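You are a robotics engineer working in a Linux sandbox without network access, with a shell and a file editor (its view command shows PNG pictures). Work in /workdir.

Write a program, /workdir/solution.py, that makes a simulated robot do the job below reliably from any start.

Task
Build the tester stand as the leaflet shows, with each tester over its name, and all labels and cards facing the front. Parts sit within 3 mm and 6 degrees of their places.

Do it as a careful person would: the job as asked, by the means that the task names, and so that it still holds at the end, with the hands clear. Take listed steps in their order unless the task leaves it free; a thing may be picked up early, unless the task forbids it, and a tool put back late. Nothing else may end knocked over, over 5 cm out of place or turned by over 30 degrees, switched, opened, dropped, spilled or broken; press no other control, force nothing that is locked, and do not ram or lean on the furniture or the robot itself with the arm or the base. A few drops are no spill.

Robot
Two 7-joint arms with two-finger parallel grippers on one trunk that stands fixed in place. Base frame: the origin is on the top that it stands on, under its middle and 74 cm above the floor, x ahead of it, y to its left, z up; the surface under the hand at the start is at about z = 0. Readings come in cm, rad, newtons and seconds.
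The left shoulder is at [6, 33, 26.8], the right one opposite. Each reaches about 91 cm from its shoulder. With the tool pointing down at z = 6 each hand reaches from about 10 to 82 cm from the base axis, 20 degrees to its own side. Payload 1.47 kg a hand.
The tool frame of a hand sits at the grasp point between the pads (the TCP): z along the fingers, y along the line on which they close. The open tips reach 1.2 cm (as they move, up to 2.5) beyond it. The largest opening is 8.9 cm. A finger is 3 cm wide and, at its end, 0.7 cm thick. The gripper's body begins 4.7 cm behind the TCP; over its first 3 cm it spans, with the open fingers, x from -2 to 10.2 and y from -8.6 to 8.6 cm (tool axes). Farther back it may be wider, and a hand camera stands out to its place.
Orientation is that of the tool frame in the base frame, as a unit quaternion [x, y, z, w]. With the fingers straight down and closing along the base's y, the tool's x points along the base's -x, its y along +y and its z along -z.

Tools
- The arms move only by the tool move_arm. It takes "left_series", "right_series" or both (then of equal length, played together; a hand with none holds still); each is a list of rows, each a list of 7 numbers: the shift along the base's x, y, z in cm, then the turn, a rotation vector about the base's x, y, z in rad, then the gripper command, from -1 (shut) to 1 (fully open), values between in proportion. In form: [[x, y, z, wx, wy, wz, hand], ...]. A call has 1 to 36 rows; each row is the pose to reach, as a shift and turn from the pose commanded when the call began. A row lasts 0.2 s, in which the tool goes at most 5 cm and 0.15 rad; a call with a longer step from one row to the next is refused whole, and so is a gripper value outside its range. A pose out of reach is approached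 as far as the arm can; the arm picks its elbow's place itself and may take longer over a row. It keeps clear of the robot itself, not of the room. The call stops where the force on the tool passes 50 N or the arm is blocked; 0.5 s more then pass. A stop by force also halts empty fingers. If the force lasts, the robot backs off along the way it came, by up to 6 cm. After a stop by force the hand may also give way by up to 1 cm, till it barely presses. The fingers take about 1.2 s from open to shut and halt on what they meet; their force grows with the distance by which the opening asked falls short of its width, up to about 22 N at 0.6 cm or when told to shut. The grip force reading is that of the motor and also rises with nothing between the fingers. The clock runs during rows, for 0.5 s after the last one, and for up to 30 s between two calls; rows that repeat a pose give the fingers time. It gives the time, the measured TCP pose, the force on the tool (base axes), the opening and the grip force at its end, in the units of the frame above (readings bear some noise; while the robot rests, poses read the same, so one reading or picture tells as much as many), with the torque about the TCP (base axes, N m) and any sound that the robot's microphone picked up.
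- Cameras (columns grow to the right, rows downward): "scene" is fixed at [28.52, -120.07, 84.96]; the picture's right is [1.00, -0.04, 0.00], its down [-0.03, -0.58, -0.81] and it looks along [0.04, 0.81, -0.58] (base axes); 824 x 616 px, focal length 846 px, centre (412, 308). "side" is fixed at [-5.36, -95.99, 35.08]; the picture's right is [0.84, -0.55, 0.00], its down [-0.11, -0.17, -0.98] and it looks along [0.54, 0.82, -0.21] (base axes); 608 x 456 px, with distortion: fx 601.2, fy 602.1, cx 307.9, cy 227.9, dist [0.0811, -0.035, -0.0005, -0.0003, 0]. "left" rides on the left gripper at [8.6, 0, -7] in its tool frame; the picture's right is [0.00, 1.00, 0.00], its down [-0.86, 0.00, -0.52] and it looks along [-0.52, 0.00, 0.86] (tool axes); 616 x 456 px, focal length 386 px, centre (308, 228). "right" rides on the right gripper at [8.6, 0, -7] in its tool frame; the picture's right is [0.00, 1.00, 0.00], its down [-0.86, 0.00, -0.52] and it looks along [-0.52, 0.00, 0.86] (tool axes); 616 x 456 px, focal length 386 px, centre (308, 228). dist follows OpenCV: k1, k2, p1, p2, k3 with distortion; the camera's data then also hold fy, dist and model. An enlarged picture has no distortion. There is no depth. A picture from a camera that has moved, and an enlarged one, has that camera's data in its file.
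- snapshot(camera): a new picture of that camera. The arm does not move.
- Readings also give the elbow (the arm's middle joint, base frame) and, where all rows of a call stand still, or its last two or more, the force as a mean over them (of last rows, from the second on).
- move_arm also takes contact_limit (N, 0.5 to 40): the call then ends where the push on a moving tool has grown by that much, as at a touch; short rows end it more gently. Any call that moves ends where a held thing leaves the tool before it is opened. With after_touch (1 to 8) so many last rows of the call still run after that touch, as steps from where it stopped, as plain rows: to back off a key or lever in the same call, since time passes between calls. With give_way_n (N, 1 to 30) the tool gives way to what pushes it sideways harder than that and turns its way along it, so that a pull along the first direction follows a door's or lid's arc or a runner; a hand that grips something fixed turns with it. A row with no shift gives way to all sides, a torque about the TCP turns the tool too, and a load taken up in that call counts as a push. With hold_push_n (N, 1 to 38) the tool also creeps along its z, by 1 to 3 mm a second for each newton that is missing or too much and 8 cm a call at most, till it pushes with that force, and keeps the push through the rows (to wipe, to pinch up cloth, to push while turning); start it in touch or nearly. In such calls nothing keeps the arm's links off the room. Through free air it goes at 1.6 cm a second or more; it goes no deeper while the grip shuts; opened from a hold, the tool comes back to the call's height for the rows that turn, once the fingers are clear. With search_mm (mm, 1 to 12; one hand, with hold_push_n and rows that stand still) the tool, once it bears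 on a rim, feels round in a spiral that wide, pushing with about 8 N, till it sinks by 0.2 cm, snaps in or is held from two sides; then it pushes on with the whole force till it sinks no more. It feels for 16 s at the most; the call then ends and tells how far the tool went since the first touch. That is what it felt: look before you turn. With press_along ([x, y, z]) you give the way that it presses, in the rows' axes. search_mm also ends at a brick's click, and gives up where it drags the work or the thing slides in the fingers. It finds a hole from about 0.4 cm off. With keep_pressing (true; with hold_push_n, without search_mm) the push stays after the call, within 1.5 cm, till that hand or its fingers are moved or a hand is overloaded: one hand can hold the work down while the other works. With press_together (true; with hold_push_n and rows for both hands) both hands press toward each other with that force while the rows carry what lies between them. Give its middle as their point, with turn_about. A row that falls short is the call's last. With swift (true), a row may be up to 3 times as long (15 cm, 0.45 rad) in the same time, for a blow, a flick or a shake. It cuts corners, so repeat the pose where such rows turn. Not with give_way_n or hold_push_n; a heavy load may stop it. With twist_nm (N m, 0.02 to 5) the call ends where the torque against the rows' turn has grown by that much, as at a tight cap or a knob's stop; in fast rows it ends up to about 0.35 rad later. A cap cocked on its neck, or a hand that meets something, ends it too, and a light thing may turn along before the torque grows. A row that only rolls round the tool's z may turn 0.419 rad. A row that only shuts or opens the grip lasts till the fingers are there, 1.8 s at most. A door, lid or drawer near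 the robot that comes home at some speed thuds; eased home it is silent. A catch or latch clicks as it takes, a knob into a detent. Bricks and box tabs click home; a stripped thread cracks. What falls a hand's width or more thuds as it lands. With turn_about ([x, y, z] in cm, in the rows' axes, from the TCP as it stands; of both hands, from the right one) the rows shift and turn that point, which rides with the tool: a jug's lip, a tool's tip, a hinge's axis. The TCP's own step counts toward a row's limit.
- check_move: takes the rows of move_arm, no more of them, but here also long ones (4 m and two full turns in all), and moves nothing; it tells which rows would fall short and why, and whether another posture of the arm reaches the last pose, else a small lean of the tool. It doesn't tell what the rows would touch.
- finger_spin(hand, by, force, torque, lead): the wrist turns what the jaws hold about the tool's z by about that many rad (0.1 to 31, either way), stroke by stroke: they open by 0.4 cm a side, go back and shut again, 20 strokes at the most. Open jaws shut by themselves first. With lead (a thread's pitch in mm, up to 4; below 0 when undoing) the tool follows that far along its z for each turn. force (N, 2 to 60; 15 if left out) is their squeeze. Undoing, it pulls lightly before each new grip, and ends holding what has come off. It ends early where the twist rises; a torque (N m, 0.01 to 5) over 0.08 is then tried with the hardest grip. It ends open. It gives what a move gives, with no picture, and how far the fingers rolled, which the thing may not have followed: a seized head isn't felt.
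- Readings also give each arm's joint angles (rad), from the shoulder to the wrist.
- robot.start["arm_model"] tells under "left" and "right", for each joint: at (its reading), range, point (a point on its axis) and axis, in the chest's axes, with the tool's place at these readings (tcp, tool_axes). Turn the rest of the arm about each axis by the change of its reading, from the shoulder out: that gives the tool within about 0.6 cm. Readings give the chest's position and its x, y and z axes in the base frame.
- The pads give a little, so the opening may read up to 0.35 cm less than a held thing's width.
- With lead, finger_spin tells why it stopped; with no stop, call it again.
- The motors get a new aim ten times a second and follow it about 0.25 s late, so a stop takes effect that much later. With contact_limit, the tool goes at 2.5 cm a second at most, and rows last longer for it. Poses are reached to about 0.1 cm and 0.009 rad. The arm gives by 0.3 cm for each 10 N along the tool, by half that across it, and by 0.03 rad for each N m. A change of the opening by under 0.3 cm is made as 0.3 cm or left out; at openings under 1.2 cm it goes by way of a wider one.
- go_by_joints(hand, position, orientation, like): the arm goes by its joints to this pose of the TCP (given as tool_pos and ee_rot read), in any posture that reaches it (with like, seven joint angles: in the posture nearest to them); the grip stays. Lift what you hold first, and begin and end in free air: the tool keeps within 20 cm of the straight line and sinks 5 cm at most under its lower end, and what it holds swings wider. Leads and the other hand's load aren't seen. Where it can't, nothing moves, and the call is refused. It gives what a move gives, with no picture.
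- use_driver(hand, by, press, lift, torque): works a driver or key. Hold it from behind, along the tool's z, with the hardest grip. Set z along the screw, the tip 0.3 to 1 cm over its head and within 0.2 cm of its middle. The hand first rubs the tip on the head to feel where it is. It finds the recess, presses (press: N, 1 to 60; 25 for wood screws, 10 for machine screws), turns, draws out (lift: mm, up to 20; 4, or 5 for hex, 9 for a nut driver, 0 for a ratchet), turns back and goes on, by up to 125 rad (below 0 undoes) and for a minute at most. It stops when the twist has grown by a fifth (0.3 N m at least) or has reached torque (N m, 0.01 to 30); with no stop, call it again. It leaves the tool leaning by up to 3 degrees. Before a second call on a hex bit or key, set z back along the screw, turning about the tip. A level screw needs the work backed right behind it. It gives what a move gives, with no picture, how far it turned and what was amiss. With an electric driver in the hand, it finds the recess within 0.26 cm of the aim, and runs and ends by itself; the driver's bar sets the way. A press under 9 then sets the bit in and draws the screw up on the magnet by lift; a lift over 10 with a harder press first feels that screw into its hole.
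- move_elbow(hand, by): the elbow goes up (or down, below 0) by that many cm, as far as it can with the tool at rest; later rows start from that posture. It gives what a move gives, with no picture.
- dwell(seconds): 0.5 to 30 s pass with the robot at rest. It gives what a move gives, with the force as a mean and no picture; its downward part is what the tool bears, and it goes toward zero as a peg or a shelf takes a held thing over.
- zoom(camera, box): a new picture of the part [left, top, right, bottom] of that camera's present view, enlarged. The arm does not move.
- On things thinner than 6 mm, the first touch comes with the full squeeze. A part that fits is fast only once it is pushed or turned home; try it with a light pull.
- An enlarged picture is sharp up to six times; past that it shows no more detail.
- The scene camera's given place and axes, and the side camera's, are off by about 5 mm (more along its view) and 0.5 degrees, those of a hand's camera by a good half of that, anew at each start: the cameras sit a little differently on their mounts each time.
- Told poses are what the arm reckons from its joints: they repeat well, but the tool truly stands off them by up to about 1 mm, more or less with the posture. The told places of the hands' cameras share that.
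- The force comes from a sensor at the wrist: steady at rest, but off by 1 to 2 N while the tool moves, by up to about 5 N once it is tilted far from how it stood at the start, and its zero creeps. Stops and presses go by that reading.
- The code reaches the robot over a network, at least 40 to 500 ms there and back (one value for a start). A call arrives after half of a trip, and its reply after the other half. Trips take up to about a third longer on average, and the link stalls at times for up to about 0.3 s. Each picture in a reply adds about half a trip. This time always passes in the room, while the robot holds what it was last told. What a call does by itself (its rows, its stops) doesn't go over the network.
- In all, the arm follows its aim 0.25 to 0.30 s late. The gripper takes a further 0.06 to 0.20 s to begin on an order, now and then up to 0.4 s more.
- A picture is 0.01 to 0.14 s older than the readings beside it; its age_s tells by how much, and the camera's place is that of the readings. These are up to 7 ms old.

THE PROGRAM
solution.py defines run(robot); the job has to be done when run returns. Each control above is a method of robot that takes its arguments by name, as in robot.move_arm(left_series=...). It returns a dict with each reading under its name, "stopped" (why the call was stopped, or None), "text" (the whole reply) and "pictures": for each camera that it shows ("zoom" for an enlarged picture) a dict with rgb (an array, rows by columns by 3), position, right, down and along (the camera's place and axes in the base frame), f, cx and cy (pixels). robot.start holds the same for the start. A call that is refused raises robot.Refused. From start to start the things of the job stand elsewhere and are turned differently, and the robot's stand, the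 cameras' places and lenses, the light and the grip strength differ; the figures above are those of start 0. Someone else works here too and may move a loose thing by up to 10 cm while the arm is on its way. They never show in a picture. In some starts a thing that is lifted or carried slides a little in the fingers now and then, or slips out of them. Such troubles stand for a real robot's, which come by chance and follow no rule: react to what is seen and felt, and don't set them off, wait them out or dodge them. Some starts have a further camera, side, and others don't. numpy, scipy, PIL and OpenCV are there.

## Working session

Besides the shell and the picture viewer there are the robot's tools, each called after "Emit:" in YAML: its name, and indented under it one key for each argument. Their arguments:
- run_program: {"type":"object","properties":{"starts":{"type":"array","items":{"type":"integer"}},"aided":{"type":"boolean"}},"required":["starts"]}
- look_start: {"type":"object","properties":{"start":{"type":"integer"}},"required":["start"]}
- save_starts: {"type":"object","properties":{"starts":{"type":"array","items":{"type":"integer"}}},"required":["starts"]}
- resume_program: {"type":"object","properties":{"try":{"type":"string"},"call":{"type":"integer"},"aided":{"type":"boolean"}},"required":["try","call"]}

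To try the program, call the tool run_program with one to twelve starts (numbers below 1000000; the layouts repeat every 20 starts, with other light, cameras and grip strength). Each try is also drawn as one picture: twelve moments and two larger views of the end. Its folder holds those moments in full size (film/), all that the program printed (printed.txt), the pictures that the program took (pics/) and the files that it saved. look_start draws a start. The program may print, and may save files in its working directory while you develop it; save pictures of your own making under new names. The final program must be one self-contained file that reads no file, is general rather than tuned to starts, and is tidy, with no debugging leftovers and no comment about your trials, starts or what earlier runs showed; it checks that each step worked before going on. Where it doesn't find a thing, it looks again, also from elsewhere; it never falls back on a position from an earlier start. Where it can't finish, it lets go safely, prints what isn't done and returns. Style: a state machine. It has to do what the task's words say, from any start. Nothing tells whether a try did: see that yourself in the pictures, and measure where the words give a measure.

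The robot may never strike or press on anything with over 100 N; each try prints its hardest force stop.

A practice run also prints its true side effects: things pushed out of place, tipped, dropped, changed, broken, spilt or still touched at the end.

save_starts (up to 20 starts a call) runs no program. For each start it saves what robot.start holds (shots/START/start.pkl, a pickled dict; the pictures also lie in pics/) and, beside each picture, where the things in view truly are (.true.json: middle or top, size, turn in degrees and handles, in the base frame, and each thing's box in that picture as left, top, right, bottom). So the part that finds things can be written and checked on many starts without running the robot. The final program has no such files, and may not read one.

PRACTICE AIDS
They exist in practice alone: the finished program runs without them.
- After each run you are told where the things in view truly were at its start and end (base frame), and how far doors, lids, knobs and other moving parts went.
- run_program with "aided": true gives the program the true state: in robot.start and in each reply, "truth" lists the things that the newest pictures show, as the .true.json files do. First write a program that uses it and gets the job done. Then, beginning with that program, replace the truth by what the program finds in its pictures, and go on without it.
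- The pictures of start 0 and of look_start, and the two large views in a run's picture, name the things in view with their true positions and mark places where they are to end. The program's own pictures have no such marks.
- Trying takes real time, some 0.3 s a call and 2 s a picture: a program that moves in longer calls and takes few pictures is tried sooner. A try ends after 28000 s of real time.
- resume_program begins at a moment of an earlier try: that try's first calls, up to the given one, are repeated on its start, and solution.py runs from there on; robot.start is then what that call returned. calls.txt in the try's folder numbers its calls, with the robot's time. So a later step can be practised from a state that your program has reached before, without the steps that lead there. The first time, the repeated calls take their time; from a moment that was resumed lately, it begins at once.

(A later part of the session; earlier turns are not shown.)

```bash
cd /workdir; cat src/h_plan.py src/i_move.py
```

```text
# ---------------------------------------------------------------- planning

TIGHT, ROOMY = 0.3, 1.5
HOVER_GAP = 0.5
CARRY_GAP, SAG = 3.2, 1.5
OVER_TESTERS = 12.5
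RELAY_COST = 2.0
SPOT_PITCH = 4.5
WIDE_BERTH = 36.0


def clearance(points, things, enough=3.0):
    """The least distance from the points to the table and the things, up to enough."""
    least = min(enough, points[:, 2].min())
    low, high = points.min(axis=0) - enough, points.max(axis=0) + enough
    for thing in things:
        corners = carry(thing.T, thing.corners)
        if np.all(corners.max(axis=0) > low) and np.all(corners.min(axis=0) < high):
            local = carry(inverse(thing.T), points)
            local = local[box_distance(local, *thing.shape.bounds) < least]
            if len(local):
                least = min(least, thing.shape.distance(local).min())
    return least


def approach_clearance(tool, opening, things):
    """How near the gripper comes to anything as it goes straight down to the tool pose."""
    points = carry(tool, gripper_skin(opening))
    points = points[points[:, 2] < 23]
    least = clearance(points, things)
    for lift in (1.5, 3, 5, 7.5, 10, 13):
        if least > 0:
            least = min(least, clearance(points + EZ * lift, things))
    return least


def summit(legs):
    return max(leg.end[2, 3] for leg in legs)


def effort(legs):
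    return summit(legs) + 0.1 * sum(apart(leg.start, leg.end)[0] for leg in legs)


def points_down(tool):
    return tool[2, 2] < -0.45 and abs(tool[2, 1]) < 0.5


@dataclass
class Load:
    """A part in a hand: its pose in the tool frame now and when it was gripped, and where it was taken from."""
    part: Part
    grasp: Grasp
    held: np.ndarray
    gripped: np.ndarray
    origin: np.ndarray


@dataclass
class Plan:
    """Which hand takes a part from a pose, how, and where it sets it down.

    That is its seat, or else a place from which one of the sequels can take it there.
    """
    side: str
    grasp: Grasp
    start: np.ndarray
    goal: np.ndarray
    cost: float
    sequels: list = ()
    rehearsed: bool = False
    roll: float = None

    @property
    def final(self):
        return not self.sequels


def cheapest(plans):
    return sorted((plan for plan in plans if plan.cost < np.inf), key=lambda plan: plan.cost)


def best_stops(choices):
    """Of the lists of plans that lead on from different poses, the best, cut down to their best plans."""
    return sorted((cheapest(plans)[:3] for plans in choices if plans), key=lambda plans: plans[0].cost)[:30]


class Planner:
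    def __init__(self, rig, kit):
        self.rig, self.kit, self.costs = rig, kit, {}

    def stretch_cost(self, side, tool):
        """Grows where the arm is too folded or too stretched for a pose."""
        wrist = carry(tool, -EZ * WRIST)
        distance = np.linalg.norm(wrist - self.rig.shoulder[side])
        columns = np.array([shoulder[:2] for shoulder in self.rig.shoulder.values()])
        gap = np.linalg.norm(carry(tool, gripper_skin(3.0, 3.0))[:, None, :2] - columns, axis=-1).min()
        if not 17 < distance < 71 or gap < 5.5:
            return np.inf
        return (max(0, 28 - distance) / 5 + max(0, distance - 62) / 5 + max(0, 9 - gap) / 3
                + max(0, abs(self.easy_roll(side, tool)) - 160) / 50)

    def easy_roll(self, side, tool):
        """The wrist's roll at a pose with the elbow up; it is at its ends with the camera toward the elbow."""
        reach = carry(tool, -EZ * WRIST) - self.rig.shoulder[side]
        forearm = np.degrees(np.arctan2(reach[1], reach[0])) - 15 * np.sign(self.rig.shoulder[side][1])
        return wrapped(180 + self.rig.roll_sign[side] * (hand_yaw(tool) - forearm))

    def turns(self, side, start, end, roll):
        """The ways to turn from start to end, each with the wrist's roll after it, the likeliest first."""
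        easy = self.easy_roll(side, end)
        nearest = wrapped(hand_yaw(end) - hand_yaw(start))
        options = []
        for turn in (nearest, nearest - 360, nearest + 360):
            rough = roll + self.rig.roll_sign[side] * turn
            options.append((turn, rough + wrapped(easy - rough)))
        return sorted((option for option in options if abs(option[1]) < 215),
                      key=lambda option: abs(option[0]) + 12 * max(0, abs(option[1]) - 170))

    def route(self, start, end, turn, opening, load, lane=(-np.inf, np.inf)):
        """Up, across within a lane (a range of x) and down again.

        It runs as low as leaves room for the hand and for its load, even if that sags.
        """
        hand, things = gripper_skin(round(opening, 1), 1.5), self.kit.obstacles(load and load.part)

        def room_at(T):
            cargo = [carry(raised(T, -sag) @ load.held, load.part.skin) for sag in (0, SAG)] if load else []
            return clearance(np.vstack([carry(T, hand), *cargo]), things)

        room = ROOMY if load else min(ROOMY, room_at(start) - 0.05, room_at(end) - 0.05)
        for level in np.arange(min(start[2, 3], end[2, 3]), 55, 1.5):
            risen = [raised(T, max(0.0, level - T[2, 3])) for T in (start, end)]
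            middle = Leg(*(shift(np.clip(T[0, 3], *lane) - T[0, 3]) @ T for T in risen), turn)
            across = [Leg(risen[0], middle.start), middle, Leg(middle.end, risen[1])]
            if all(room_at(T) >= room for leg in across for T in leg.even(1.5, 7)):
                break
            room = ROOMY
        legs = [Leg(start, risen[0]), *across, Leg(risen[1], end)]
        return [leg for leg in legs if leg is middle or apart(leg.start, leg.end)[0] > 0.05]

    def routes(self, side, start, end, roll, opening, load=None):
        """The ways from start to end, the likeliest first, each with the wrist's roll after it.

        A load is rather taken round the front of tall things than over them.
        """
        turns = self.turns(side, start, end, roll)
        for turn, after in turns:
            ways = [self.route(start, end, turn, opening, load)]
            if load and summit(ways[0]) > max(start[2, 3], end[2, 3]) + 3:
                ways += [self.route(start, end, turn, opening, load, (-np.inf, end[0, 3] - gap)) for gap in (3, 6, 9)]
            yield from ((legs, after) for legs in sorted(ways, key=effort))
        for turn, after in turns if min(start[0, 3], end[0, 3]) < WIDE_BERTH - 5 else ():
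            yield self.route(start, end, turn, opening, load, (WIDE_BERTH, np.inf)), after

    def routes_from_here(self, side, end, load=None):
        return self.routes(side, self.rig.tool(side), end, self.rig.roll(side), self.rig.width(side), load)

    def lift_height(self, part, T):
        """How far a part has to rise from a pose to be clear of a holder, socket or pocket there."""
        skin = carry(T, part.skin)
        for lift in np.arange(CARRY_GAP, 14, 0.5):
            if clearance(skin + EZ * (lift - SAG), self.kit.things(part)) > ROOMY:
                return lift
        return CARRY_GAP + part.depth

    def hover(self, part, T, grasp):
        """The pose above a grasp at which the fingers are clear of the part and of any tester beside it."""
        tool = T @ grasp.tool
        tips = carry(tool, gripper_skin(grasp.approach_opening, 1.5))[:, 2].min()
        return raised(tool, max(carry(T, part.corners)[:, 2].max() + 2.5, OVER_TESTERS) - tips)

    def grasp_costs(self, part, T, grasp, opening):
        """For each hand, how awkward it is to hold a part at a pose and to come and go there."""
        tool = T @ grasp.tool
        if not points_down(tool):
            return np.full(2, np.inf)
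        key = tool.tobytes(), opening
        if key not in self.costs:
            self.costs[key] = self.tool_costs(part, tool, grasp.width, opening)
        return self.costs[key]

    def tool_costs(self, part, tool, width, opening):
        costs = np.array([self.stretch_cost(side, tool) for side in SIDES])
        costs += 3 * abs(tool[2, 1]) + max(0, 135 - tilt(tool)) / 8
        things, eye = self.kit.obstacles(part), carry(tool, self.rig.on_tool[SIDES[0]][:3, 3])
        if costs.min() == np.inf or any(thing.hides(tool[None, :3, 3], eye, 0.0)[0] for thing in things):
            return np.full(2, np.inf)
        room = min(approach_clearance(tool, opening, things), clearance(carry(tool, gripper_skin(width)), things),
                   clearance(carry(tool, wrist_skin()), set(things) - {self.kit.trunk}) - 1.0)
        return costs + (2.5 * max(0, 1.0 - room) if room > TIGHT else np.inf)

    def seats(self, part):
        seat = self.kit.stand.T @ part.seat
        return [seat] if part.label else [seat, seat @ spin(EZ, 180)]

    def endings(self, part, holds):
        """The grasps with which a part can be seated: each with the seat and the costs for both hands."""
        found = []
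        for grasp, seat in itertools.product(holds, self.seats(part)):
            costs = self.grasp_costs(part, raised(seat, part.drop), grasp, grasp.release_opening)
            if costs.min() < np.inf:
                found.append((grasp, seat, costs + grasp.cost + 0.5 * max(0, (seat @ grasp.tool)[0, 0] + 0.5)))
        return sorted(found, key=lambda ending: ending[2].min())

    def free_poses(self, part, attitudes):
        """Poses, within the span of the boards, at which a part rests on one level top with room around it."""
        kit, things = self.kit, self.kit.obstacles(part)
        span = np.vstack([carry(base.T, base.corners) for base in kit.things(*kit.parts)])
        rows = np.arange(span[:, 1].min() + 3, span[:, 1].max() - 2, SPOT_PITCH)
        for x, y, attitude in itertools.product(np.arange(span[:, 0].max() - 3, 12, -SPOT_PITCH), rows, attitudes):
            T = kit.set_on_floor(part, shift(x, y) @ attitude @ shift(z=-part.height / 2))
            corners = carry(T, part.corners)
            floors = kit.floor(part, 0.8 * corners + 0.2 * corners.mean(axis=0))
            footprint = carry(T, part.skin) * (1, 1, 0) + EZ * (floors[0] + 1)
            if np.ptp(floors) == 0 and floors[0] < STAND_TOP and clearance(footprint, things) > 0.8:
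                yield T

    def standing_poses(self, part):
        return self.free_poses(part, [spin(EZ, turn) for turn in (-90, -135, -45, -180, 0) if part.stands_alone])

    def lying_poses(self, part):
        """Free poses on a flank that a fallen part is near to having up, with its top not pointing away."""
        nearness = [flank @ part.T[2, :3] for flank in part.flanks()]
        ups = [flank for flank, near in zip(part.flanks(), nearness) if near > max(nearness) - 0.3]
        tipped = [pose(turn=[-EZ, np.cross(up, -EZ), up]) for up in ups if part.fallen and part.stands_alone]
        return self.free_poses(part, [spin(EZ, turn) @ T for T in tipped for turn in (0, -45, 45, -90, 90)])

    def direct_plans(self, part, start, endings):
        return cheapest(Plan(side, grasp, start, seat, cost) for grasp, seat, put in endings
                        for side, cost in zip(SIDES, put + self.grasp_costs(part, start, grasp, grasp.approach_opening)))

    def relay_plans(self, part, starts, holds, stops, fee):
        """Plans that take a part to one of the stops, each of which is given as the plans that lead on from it."""
        takes = [(start, grasp, grasp.cost + self.grasp_costs(part, start, grasp, grasp.approach_opening))
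                 for start, grasp in itertools.product(starts, holds) if stops]
        takes = sorted((take for take in takes if take[2].min() < np.inf), key=lambda take: take[2].min())
        return cheapest(Plan(side, grasp, start, sequels[0].start, fee + sequels[0].cost + cost / 2, sequels)
                        for sequels, (start, grasp, take) in itertools.product(stops, takes[:12])
                        for side, cost in zip(SIDES, take + self.grasp_costs(part, sequels[0].start, grasp,
                                                                             grasp.release_opening)))

    def drag_room(self, part, T):
        """Below 0 where a dragged part would do more than brush against something."""
        return clearance(carry(T, part.skin * (0.75, 0.75, 1)), self.kit.obstacles(part), 0.05)

    def drag_ways(self, part):
        """Straight and curved ways on which a part can be dragged, in steps of 1 cm."""
        least = self.drag_room(part, part.T) - 0.05
        for direction, swerve in itertools.product(range(0, 360, 30), (0, -1, 1, -3, 3, -7, 7)):
            along = (self.kit.stand.T @ spin(EZ, direction))[:3, 0] * (1, 1, 0)
            way = (pose(along * cm) @ turned(part.T, part.middle(), swerve * min(cm, 8)) for cm in range(1, 17))
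            yield list(itertools.takewhile(lambda T: self.drag_room(part, T) > least, way))

    def drag_goals(self, part, holds):
        """The poses that a part can be dragged to, those first at which it is easily gripped from above."""
        flat, rated = self.kit.laid_flat(part, part.T), []
        probes = [grasp for grasp in holds if tilt(flat @ grasp.tool) > 170]
        for T in (T for way in self.drag_ways(part) for T in way[3::3]):
            flat = self.kit.laid_flat(part, T)
            costs = [grasp.cost + self.grasp_costs(part, flat, grasp, grasp.approach_opening).min() for grasp in probes]
            if min(costs, default=np.inf) < np.inf and self.drag_room(part, flat) > 0:
                rated.append((min(costs) + np.dot(apart(part.T, T), (0.2, 0.015)) + 2 * apart(T, flat)[0], T))
        return [T for _, T in sorted(rated, key=lambda entry: entry[0])]

    def drag_plans(self, part, holds, onward):
        """Plans that drag a part out of a tight spot, to a pose from which onward has plans for it."""
        touches = [(touch, touch.cost + self.grasp_costs(part, part.T, touch, touch.width)) for touch in part.touches()]
        touches = sorted((entry for entry in touches if entry[1].min() < np.inf), key=lambda entry: entry[1].min())[:8]
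        for goal in self.drag_goals(part, holds)[:12] if touches else ():
            found, sequels = [], cheapest(onward(self.kit.laid_flat(part, goal)))[:6]
            for touch, costs in touches if sequels else ():
                way = Leg(part.T @ touch.tool, goal @ touch.tool).even(3, 20)
                costs = costs + np.max([self.grasp_costs(part, T @ inverse(touch.tool), touch, touch.width) for T in way], 0)
                found += [Plan(side, touch, part.T, goal, cost, sequels) for side, cost in zip(SIDES, costs)]
            yield from cheapest(found)[:4]

    def plans(self, part, relays):
        """All ways to get a part to its seat or nearer to it, the best first, given the relays that it has had."""
        self.costs.clear()
        holds = part.grasps + part.low_grasps * part.fallen
        upright = [grasp for grasp in holds if points_down(grasp.tool)]
        endings, fee = self.endings(part, upright), RELAY_COST * (1 + 2 * relays)

        def alike(T):
            return [T] + [T @ upended(part.height)] * (part.reversible and part.fallen)

        def seating(T):
            return cheapest(plan for start in alike(T) for plan in self.direct_plans(part, start, endings))

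        def erecting(T, stops):
            return self.relay_plans(part, alike(T), upright, stops, fee)

        def shifting(T, stops):
            return self.relay_plans(part, alike(T), holds, stops, fee)

        direct, limit = seating(part.T), fee + 1 + min((put.min() for _, _, put in endings), default=0)
        yield from [plan for plan in direct if plan.cost < limit][:8]
        standing = best_stops(self.direct_plans(part, T, endings[:5]) for T in self.standing_poses(part))
        yield from cheapest(direct + erecting(part.T, standing))[:60]
        lying = best_stops(seating(T) + erecting(T, standing[:6]) for T in self.lying_poses(part))
        yield from shifting(part.T, lying)[:30]
        if part.fallen or part is self.kit.plinth:
            yield from self.drag_plans(part, holds, lambda T: seating(T) + erecting(T, standing[:6]) + shifting(T, lying[:6]))

    def workable(self, part, plan):
        """Whether the arms, from where they are, can go through a plan and on from there to the seat."""
        return self.in_reach(part, plan) and (plan.final or any(self.workable(part, sequel) for sequel in plan.sequels))

    def in_reach(self, part, plan):
        if not plan.rehearsed:
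            plan.rehearsed, plan.roll = True, self.rehearse(part, plan)
        return plan.roll is not None

    def rehearse(self, part, plan):
        """The wrist's roll over the part from which its arm can go through the whole of a plan, or None."""
        rig, side, grasp = self.rig, plan.side, plan.grasp
        hover, take = self.hover(part, plan.start, grasp), plan.start @ grasp.tool
        lifted = raised(take, self.lift_height(part, plan.start))
        put = raised(plan.goal, plan.final * part.drop) @ grasp.tool
        above = raised(plan.goal, CARRY_GAP + plan.final * part.depth) @ grasp.tool
        load, tried = Load(part, grasp, inverse(grasp.tool), inverse(grasp.tool), plan.start), set()
        for legs, roll in self.routes(side, rig.tool(side), hover, rig.roll(side), grasp.approach_opening):
            legs += [Leg(hover, take), Leg(take, lifted)]
            if roll not in tried and rig.reaches(side, legs):
                tried.add(roll)
                if any(rig.reaches(side, legs + onward + [Leg(above, put)])
                       for onward, _ in self.routes(side, lifted, above, roll, grasp.width, load)):
                    return roll
        return None


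# ---------------------------------------------------------------- getting about

LOOK_FLOOR = 20.0


def bearing_merit(target, azimuth, elevation):
    """Rates a camera's place by how nearly it lies in a direction from the target (azimuth 0: in front)."""
    wanted = carry(spin(EZ, azimuth) @ spin(EY, elevation), -EX)
    return lambda eye: -np.degrees(np.arccos(np.clip(unit(eye - target) @ wanted, -1, 1))) / 15


class Mover:
    """Takes the hands along planned routes, the idle one out of the other's way."""

    def __init__(self, rig, planner):
        self.rig, self.planner = rig, planner
        self.working = None

    def hand(self, side):
        return Thing("hand", gripper_shape(self.rig.width(side), True), self.rig.tool(side))

    def go(self, side, end, load=None, roll=None):
        """Returns whether there was a way, and if a roll is given, one that leaves the wrist so."""
        legs = self.free_route(side, end, load, roll)
        if not legs and self.idles_about(other(side)):
            self.park(other(side))
            legs = self.free_route(side, end, load, roll)
        stopped = legs and self.rig.follow(side, legs, GENTLE if load else BRISK)
        if stopped:
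            raise Trouble(f"the {side} hand was stopped on its way: {stopped}")
        return bool(legs)

    def free_route(self, side, end, load, roll):
        for legs, after in self.planner.routes_from_here(side, end, load):
            if (roll is None or abs(after - roll) < 180) and self.passes_other_hand(side, legs, load):
                if self.rig.reaches(side, legs):
                    return legs
        return None

    def idles_about(self, side):
        return self.working != side and not self.rig.in_home_posture(side)

    def make_room(self, side, legs):
        """Returns whether the working arm can follow the legs, if need be after parking the other one."""
        if self.idles_about(other(side)) and not self.rig.reaches(side, legs):
            self.park(other(side))
        return self.rig.reaches(side, legs)

    def passes_other_hand(self, side, legs, load):
        points = gripper_skin(round(self.rig.width(side), 1), 3.0)
        if load:
            points = np.vstack([points, carry(load.held, load.part.corners)])
        swept = np.vstack([carry(T, points) for leg in legs for T in leg.even(4, 15)])
        hand, room = self.hand(other(side)), 8.0 if self.idles_about(other(side)) else 3.0
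        return hand.shape.distance(carry(inverse(hand.T), swept)).min() > room

    def go_home(self, side):
        """Returns whether there was a way."""
        rig, home = self.rig, self.rig.home(side)
        if apart(rig.tool(side), home)[0] < 3:
            return True
        legs = next((legs for legs, _ in self.planner.routes_from_here(side, home) if rig.reaches(side, legs)), None)
        return bool(legs) and not rig.follow(side, legs)

    def park(self, side):
        """Brings an arm home, if need be after the other one, or else by its joints from high above the work."""
        rig = self.rig
        if not (self.go_home(side) or self.working != other(side) and self.go_home(other(side)) and self.go_home(side)):
            here = rig.tool(side)
            rig.follow(side, [Leg(here, raised(here, max(0.0, 36 - here[2, 3])))])
        if not rig.in_home_posture(side):
            if rig.tool(side)[2, 3] < 28:
                raise Trouble(f"the {side} hand can't rise")
            rig.take_home_posture(side)

    def vantages(self, side, target, distance, merit):
        """Tool poses, well above the work, from which the camera has the target in its middle."""
        planner, found = self.planner, []
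        obstacles = planner.kit.obstacles() + [self.hand(other(side))] * (self.working == other(side))
        for yaw, lean in itertools.product(range(-135, 136, 15), (-30, -15, 0, 10, 20, 30)):
            tool = self.rig.viewpoint(side, target, distance, yaw, lean, 4)
            cost = planner.stretch_cost(side, tool) + abs(yaw) / 400
            if cost < np.inf:
                found.append((cost - merit(carry(tool, self.rig.on_tool[side][:3, 3])), tool))
        for _, tool in sorted(found, key=lambda entry: entry[0]):
            points = carry(tool, gripper_skin(round(self.rig.width(side), 1), 3.0))
            if points[:, 2].min() > LOOK_FLOOR and clearance(points, obstacles, 5.0) > 3.5:
                yield tool

    def look(self, side, target, distance, merit):
        """Brings a camera to the best place that it can reach. Returns whether it reached any."""
        return any(self.go(side, tool) for tool in itertools.islice(self.vantages(side, target, distance, merit), 8))

    def nudge(self, side, target):
        """Corrects the tool's pose finely: a small lift on the way frees the joints of their friction."""
        here = self.rig.tool(side)
        way = Leg(raised(here, 0.3), raised(target, 0.4)).even(1.0, 3)
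        stopped = self.rig.play(side, way + [way[-1], raised(target, 0.15), target, target])
        if stopped:
            raise Trouble(f"the {side} hand was stopped in a small move: {stopped}")
```

```bash
cd /workdir; cat src/j_eyes.py
```

```text
# ---------------------------------------------------------------- looking

DOUBTFUL, CLUTTERED, SEEN, FOUND, FAIR, SURE = 0.5, 0.58, 0.65, 0.75, 0.82, 0.9
MOUNT_ERROR = [0.3, 0.3, 0.6, 0.3, 0.3, 0.3]
ARM_ERROR = [0.05, 0.05, 0.05, 0.07, 0.07, 0.07]
ARMS_APART = [0.1, 0.1, 0.1, 0.12, 0.12, 0.12]
SOCKETED = [0.1, 0.1, 0.04, 0.4, 0.4, 1.0]
STANDING = [1.0, 1.0, 0.04, 0.2, 0.2, 10]
LYING = [1.0, 1.0, 0.06, 1.0, 1.0, 10]
RESTING = [1.0, 1.0, 0.3, 4, 4, 10]
TUMBLED = [0.5, 0.5, 0.5, 8, 8, 8]
STAND_ERROR = [0.3, 0.3, 0.1, 0.15, 0.15, 1.0]
SEAT_PLAY = [0.03, 0.03, 0.02, 0.3, 0.3, 0.5]
SLOT_PLAY, SLOT_LEAN = [0.1, 0.03, 0.02, 1.0, 0.3, 0.5], 4.0
MATE_ERROR = [0.1, 0.1, 0.05, 1.0, 1.0, 1.0]
GRIP_ERROR = [0.3, 0.08, 0.3, 0.7, 3.0, 2.0]
WIDE, NARROW = (1.0, 0.6, 0.3, 0.15, 0.1), (0.3, 0.15, 0.1)
SAGS = (0.0, 0.5, 1.0, 1.5, 2.0, 2.5)
SWINGS = (-6, 6, -14, 14, -25, 25)


def nearer_first(place):
    return SIDES if place[1] > 0 else SIDES[::-1]


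class Eyes:
    """Keeps the poses of the things true to what the hands' cameras show."""

    def __init__(self, rig, kit, mover):
        self.rig, self.kit, self.mover = rig, kit, mover

    def picture(self, side, thing, margin=2.0, error=None):
        return self.rig.close_up(side, carry(thing.T, thing.corners), margin, error)

    def settle(self, thing, views, spread, reaches):
        """Fits a thing to pictures, of which the last is trusted most."""
        free = {thing: spread, **{view.error: (ARM_ERROR, view.told) for view in views[:-1]}}
        free.update({view.error: (MOUNT_ERROR, view.told) for view in views if view.mount.white is None})
        for view in views:
            view.error.T = np.eye(4)
        fit(views, [thing], free, reaches, self.kit.things(thing))

    def ways_to_rest(self, thing):
        """How a thing may rest near its pose, the most bound first: each a pose and its likely error."""
        ways = [(socket @ spin(EZ, 180 * (socket[:3, 0] @ thing.T[:3, 0] < 0)), SOCKETED)
                for socket in self.kit.sockets(thing) if apart(socket, thing.T)[0] < 1.0 and not thing.fallen]
        about = pose(thing.middle())
        ways.append((self.kit.laid_flat(thing, thing.T), (LYING, about) if thing.fallen else STANDING))
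        return ways + [(thing.T, (TUMBLED if thing.fallen else RESTING, about))] * isinstance(thing, Part)

    def best_rest(self, thing, views, rating):
        """Gives a thing the pose nearby that explains the pictures best. Returns its rating."""
        best, kept = 0.0, [(thing, thing.T)]
        for (thing.T, spread), reaches in itertools.product(self.ways_to_rest(thing), (NARROW, WIDE)):
            self.settle(thing, views, spread, reaches)
            score = rating()
            if score > best + 0.03 and self.kit.has_room(thing):
                best, kept = score, [(holder, holder.T) for holder in (thing, *(view.error for view in views))]
            if best > SURE:
                break
        for holder, T in kept:
            holder.T = T
        return best

    def track(self, side, thing):
        """Refines a thing's pose from where the hand is. Returns whether it is about where it was thought."""
        view, before, others = self.picture(side, thing), thing.T, self.kit.things(thing)
        for views in [thing.views[-2:] + [view]] + [[view]] * bool(thing.views):
            score = self.best_rest(thing, views, lambda: min(support([v], thing, others) for v in views))
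            enough = SEEN if has_colours([view], thing, others) else SURE
            if score > enough and thing.displacement(before, thing.T) < 1.0:
                thing.views = views
                self.kit.follow_stand()
                return True
            thing.T = before
        return False

    def overlook(self, sides, at, azimuth=0.0, elevation=72.0):
        """Brings the camera of one of the sides over a place. Returns that side, or None."""
        at = np.array([at[0], at[1], 3.0])
        return next((side for side in sides if self.mover.look(side, at, 42, bearing_merit(at, azimuth, elevation))), None)

    def scan(self, sides, at, thing=None):
        """Pictures of a place from three directions, enlarged if they are to show one thing."""
        posted = (self.overlook(sides, at, *bearing) for bearing in ((-55, 58), (55, 58), (0, 72)))
        return [self.picture(side, thing) if thing else self.rig.snapshot(side) for side in posted if side]

    def inspect(self, part):
        """Measures a fallen part closely and tells its pose from those that look like it."""
        views, others, seen = self.scan(nearer_first(part.middle()), part.middle(), part), self.kit.things(part), []
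        for part.T in [part.T @ turn for turn in (np.eye(4), *part.lookalikes)]:
            self.best_rest(part, views, lambda: support(views, part, others))
            seen.append((evidence(views, part, others), part.T))
        part.T = max(seen, key=lambda entry: entry[0])[1]
        self.best_rest(part, views, lambda: support(views, part, others))
        part.views = [view for view in views if support([view], part, others) > FOUND]
        if len(part.views) < 2:
            part.known = False
            raise Trouble(f"it is not clear how the {part.name} lies")

    def weigh(self, thing, views):
        """How well pictures show a thing near its pose, and those that do; in doubt a closer look decides."""
        others = self.kit.things(thing)
        score = self.best_rest(thing, views, lambda: support(views, thing, others, least=0.45))
        if score < DOUBTFUL or not has_colours(views, thing, others):
            return 0.0, []
        if score < SURE:
            close = self.picture(views[-1].side, thing)
            if is_clear(close, thing, others):
                wide, views = views, views + [close]
                score = self.best_rest(thing, views, lambda: np.average(
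                    [support(wide, thing, others, least=0.45), support([close], thing, others)], weights=(1, 2)))
        return score, [view for view in views if support([view], thing, others, least=0.45) > FOUND]

    def search(self, thing, views, near):
        """Looks for a thing in pictures of a place: in its sockets, standing, fallen. Returns whether it is there."""
        kit, before = self.kit, thing.T
        free = [T for T in kit.sockets(thing) if all(apart(T, part.T)[0] > 1 for part in kit.things(thing))]
        best, best_pose, best_views = 0.0, None, []
        upright = FOUND if isinstance(thing, Part) else CLUTTERED
        for tries, least, enough in ((free, SEEN, SEEN), (guesses(views, thing, kit, near, False), upright, SURE),
                                     (guesses(views, thing, kit, near, True), FOUND, SURE)):
            for thing.T in itertools.islice(tries, 8):
                score, showing = self.weigh(thing, views)
                if score > max(best, least):
                    best, best_pose, best_views = score, thing.T, showing
                if best > enough:
                    break
            if best > min(enough, FAIR):
                break
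        if best_pose is None:
            thing.T = before
            return False
        thing.T, thing.views, thing.known = best_pose, best_views, True
        if isinstance(thing, Part) and thing.displacement(before, thing.T) > 0.6:
            thing.on_stand = None
        kit.follow_stand()
        return True

    def has_strayed(self, thing, views):
        """Whether the pictures show the place of a thing well, and show that it is not there."""
        others = self.kit.things(thing)
        clear = [view for view in views if view.mount.white is not None and is_clear(view, thing, others)]
        return bool(clear) and (support(clear, thing, others, 0.2) < 0.45 or not has_colours(clear, thing, others))

    def take_stock(self, sides, at, *but):
        """Looks a place over and finds anew what has strayed there. Returns the pictures."""
        views = self.scan(sides, at)
        for thing in self.kit.things(*but):
            if self.has_strayed(thing, views):
                self.search(thing, views, thing.middle())
        return views

    def hunt(self, thing, near, sides=None):
        """Searches for a thing around a place, and then all over the table."""
        thing.known = False
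        everywhere = [np.array([27.0, y, 0]) for y in (-28, 0, 28)]
        for place in [near] + sorted(everywhere, key=lambda place: abs(place[1] - near[1])):
            views = self.take_stock(sides or nearer_first(place), place)
            if views and self.search(thing, views, place):
                return views
        raise Trouble(f"the {thing.name} is not to be seen")

    def find(self, thing, sides=None):
        """Finds a thing where it was, or else wherever it is."""
        near = thing.middle() if thing.known else self.kit.likely_place(thing)
        side = thing.known and self.overlook(sides or nearer_first(near), near)
        if not (side and self.track(side, thing)):
            self.hunt(thing, near, sides)

    def calibrate(self, side):
        """Finds how a camera sits on its hand, from views of the stand from several sides."""
        stand, mount, views = self.kit.stand, self.rig.mount[side], []
        middle = carry(stand.T, EZ * STAND_TOP)
        for azimuth, elevation, distance in ((0, 82, 34), (-75, 58, 35), (0, 50, 38), (75, 58, 35)):
            if self.mover.look(side, middle, distance, bearing_merit(middle, azimuth, elevation)):
                views.append(self.picture(side, stand, 1.5))
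        for errors, reaches in (({}, WIDE), ({view.error: (ARM_ERROR, view.told) for view in views}, NARROW[1:])):
            stand.T = levelled(stand.T, 0.0)
            fit(views, [stand], {stand: [1.0, 1.0, 0.03, 0.02, 0.02, 3.0], mount: MOUNT_ERROR, **errors}, reaches)
        if len(views) < 3 or min(support([view], stand) for view in views) < SEEN:
            return False
        plain = carry(stand.T, list(itertools.product((-7, -4, 4, 7), (-3, 3), [STAND_TOP])))
        mount.white = np.median(np.vstack([sample(view.rgb, view.project(plain)[0]) for view in views]), axis=0)
        stand.views = []
        return True

    def face_merit(self, part):
        """Rates a camera's place by how well it sees one of a part's two faces."""
        others = self.kit.things(part)

        def merit(eye):
            ray = unit(carry(inverse(part.T), eye) - EZ * part.height / 2)
            points = carry(part.T, part.label_points(-np.sign(ray[1]), 3))
            hidden = np.any([thing.hides(points.reshape(-1, 3), eye, 0.3) for thing in others], axis=0)
            return 6 * abs(ray[1]) * (1 - 1.5 * hidden.mean())
        return merit

    def read_label(self, part):
        """Turns a part's frame so that its front is the printed face. Returns whether it could tell."""
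        for side in nearer_first(part.middle()):
            if self.mover.look(side, part.middle(), 38, self.face_merit(part)) and self.track(side, part):
                printed = shows_print(part.views[-1], part, self.kit.things(part))
                if printed is not None:
                    from_front = carry(inverse(part.T), part.views[-1].eye)[1] < 0
                    part.T = part.T @ spin(EZ, 0 if printed == from_front else 180)
                    return True
        return False

    def watch_seat(self, watcher, part, azimuth):
        """Brings the free hand's camera to where it sees a part over its seat. Returns whether it could."""
        stand = self.kit.stand
        mouth = carry(stand.T @ part.seat, EZ * (part.depth + 1))
        keys = carry(raised(stand.T @ part.seat, part.depth + 0.3), part.corners[::2] * [1.05, 1.05, 0])
        blockers = self.kit.things(part, stand, *self.kit.posts) + [self.mover.hand(other(watcher))]
        outward = -np.sign(self.rig.shoulder[watcher][1])
        bearing = bearing_merit(mouth, heading(stand.T) + 90 + outward * (90 - azimuth), 40)

        def merit(eye):
            return bearing(eye) - 4 * np.any([thing.hides(keys, eye, 0.1) for thing in blockers], axis=0).mean()
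        return self.mover.look(watcher, mouth, 40, merit)

    def seat_pictures(self, side, part):
        """Pictures of a part and its seat from one place: a wide one and close ones of what has to meet."""
        error, stand = Placed(), self.kit.stand
        mouth = raised(stand.T @ part.seat, part.depth)
        groups = np.split(part.corners[::2], 2 if part is self.kit.header else 1)
        whole = np.vstack([carry(part.T, part.corners), carry(stand.T, stand.corners)])
        return [self.rig.close_up(side, whole, 1.0, error)] + [
            self.rig.close_up(side, np.vstack([carry(part.T, group), carry(mouth, group)]), 3.0, error)
            for group in groups]

    def fit_load(self, tool, load, views):
        """Finds how a part lies in the fingers, where it may have slid. Returns whether it is there."""
        part, others, spread = load.part, self.kit.things(load.part), (GRIP_ERROR, tool)
        sagged = [raised(tool @ load.gripped, -sag) for sag in SAGS]
        score = best_fit(views, part, [(T, spread, NARROW) for T in [tool @ load.held, *sagged]], others, 0.96)
        if score < FAIR:
            tips = tool @ shift(z=finger_tip(load.grasp.width) - 1)
            swung = [tips @ spin(EY, swing) @ inverse(tips) @ T for swing in (0, *SWINGS) for T in sagged[::2]]
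            tries = [(part.T, spread, NARROW[2:])] + [(T, spread, WIDE[1:]) for T in swung]
            score = best_fit(views, part, tries, others, FAIR)
        if score < SEEN:
            part.T = tool @ load.held
        load.held = inverse(tool) @ part.T
        return score >= SEEN

    def check_load(self, side, load):
        """Looks whether a hand still holds its part, and how."""
        tool = self.rig.tool(side)
        load.part.T = tool @ load.held
        return self.fit_load(tool, load, [self.picture(side, load.part, 3.0)])

    def measure_load(self, side, load, azimuths):
        """Measures a held part against the stand with both hands' cameras. Returns whether both were seen."""
        kit, rig, part, stand = self.kit, self.rig, load.part, self.kit.stand
        tool = rig.tool(side)
        part.T, stand.T = tool @ load.held, levelled(stand.T, 0.0)
        watched = [view for azimuth in azimuths if self.watch_seat(other(side), part, azimuth)
                   for view in self.seat_pictures(other(side), part)]
        views = watched + self.seat_pictures(side, part)
        free = {stand: STAND_ERROR, part: (GRIP_ERROR, tool), **{view.error: (ARMS_APART, view.told) for view in watched}}
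        mates = [mate for mate in kit.mates(part) if mate.seated]
        fit(views, [stand], {holder: free[holder] for holder in free if holder is not part}, WIDE, kit.things(stand))
        kit.follow_stand()
        if support(views, stand, kit.things(stand)) < SEEN:
            raise Trouble("the stand has moved")
        if not self.fit_load(tool, load, views):
            return False
        free.update({mate: MATE_ERROR for mate in mates})
        fit(views, [stand, part, *mates], free, NARROW[1:], kit.things())
        for mate in mates:
            mate.on_stand = inverse(stand.T) @ mate.T
        kit.follow_stand()
        load.held, stand.views = inverse(tool) @ part.T, []
        return True

    def measure_seated(self, parts, views):
        """Measures parts that stand in their seats. Returns those that the pictures show there."""
        kit, stand = self.kit, self.kit.stand
        fit(views, [stand], {view.error: (ARMS_APART, view.told) for view in views}, NARROW, kit.things(stand))
        return [part for part in parts if self.fit_seated(part, views) > SEEN]

    def fit_seated(self, part, views):
        """Fits a part within the play of its seat, unless the pictures clearly show it elsewhere."""
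        seat, others = self.kit.seat_line(part, part.T), self.kit.things(part)
        leans = (0, -SLOT_LEAN, SLOT_LEAN) if part is self.kit.ticket else (0,)
        play = SLOT_PLAY if part is self.kit.ticket else SEAT_PLAY
        snug = best_fit(views, part, [(seat @ spin(EX, lean), play, NARROW) for lean in leans], others, SURE)
        if snug < FAIR:
            in_seat = part.T
            loose = best_fit(views, part, [(seat, RESTING, WIDE)], others, SURE)
            if loose > snug + 0.2:
                return loose
            part.T = in_seat
        return snug

    def front_pictures(self, parts):
        """Pictures of the stand and of parts on it, from the front left and the front right."""
        stand, views = self.kit.stand, []
        middle = carry(stand.T, EZ * 7)
        for side, azimuth in zip(SIDES, (-28, 28)):
            if self.mover.look(side, middle, 44, bearing_merit(middle, heading(stand.T) + 90 + azimuth, 42)):
                error = Placed()
                views += [self.picture(side, thing, 2.5, error) for thing in (stand, *parts)]
        return views
```

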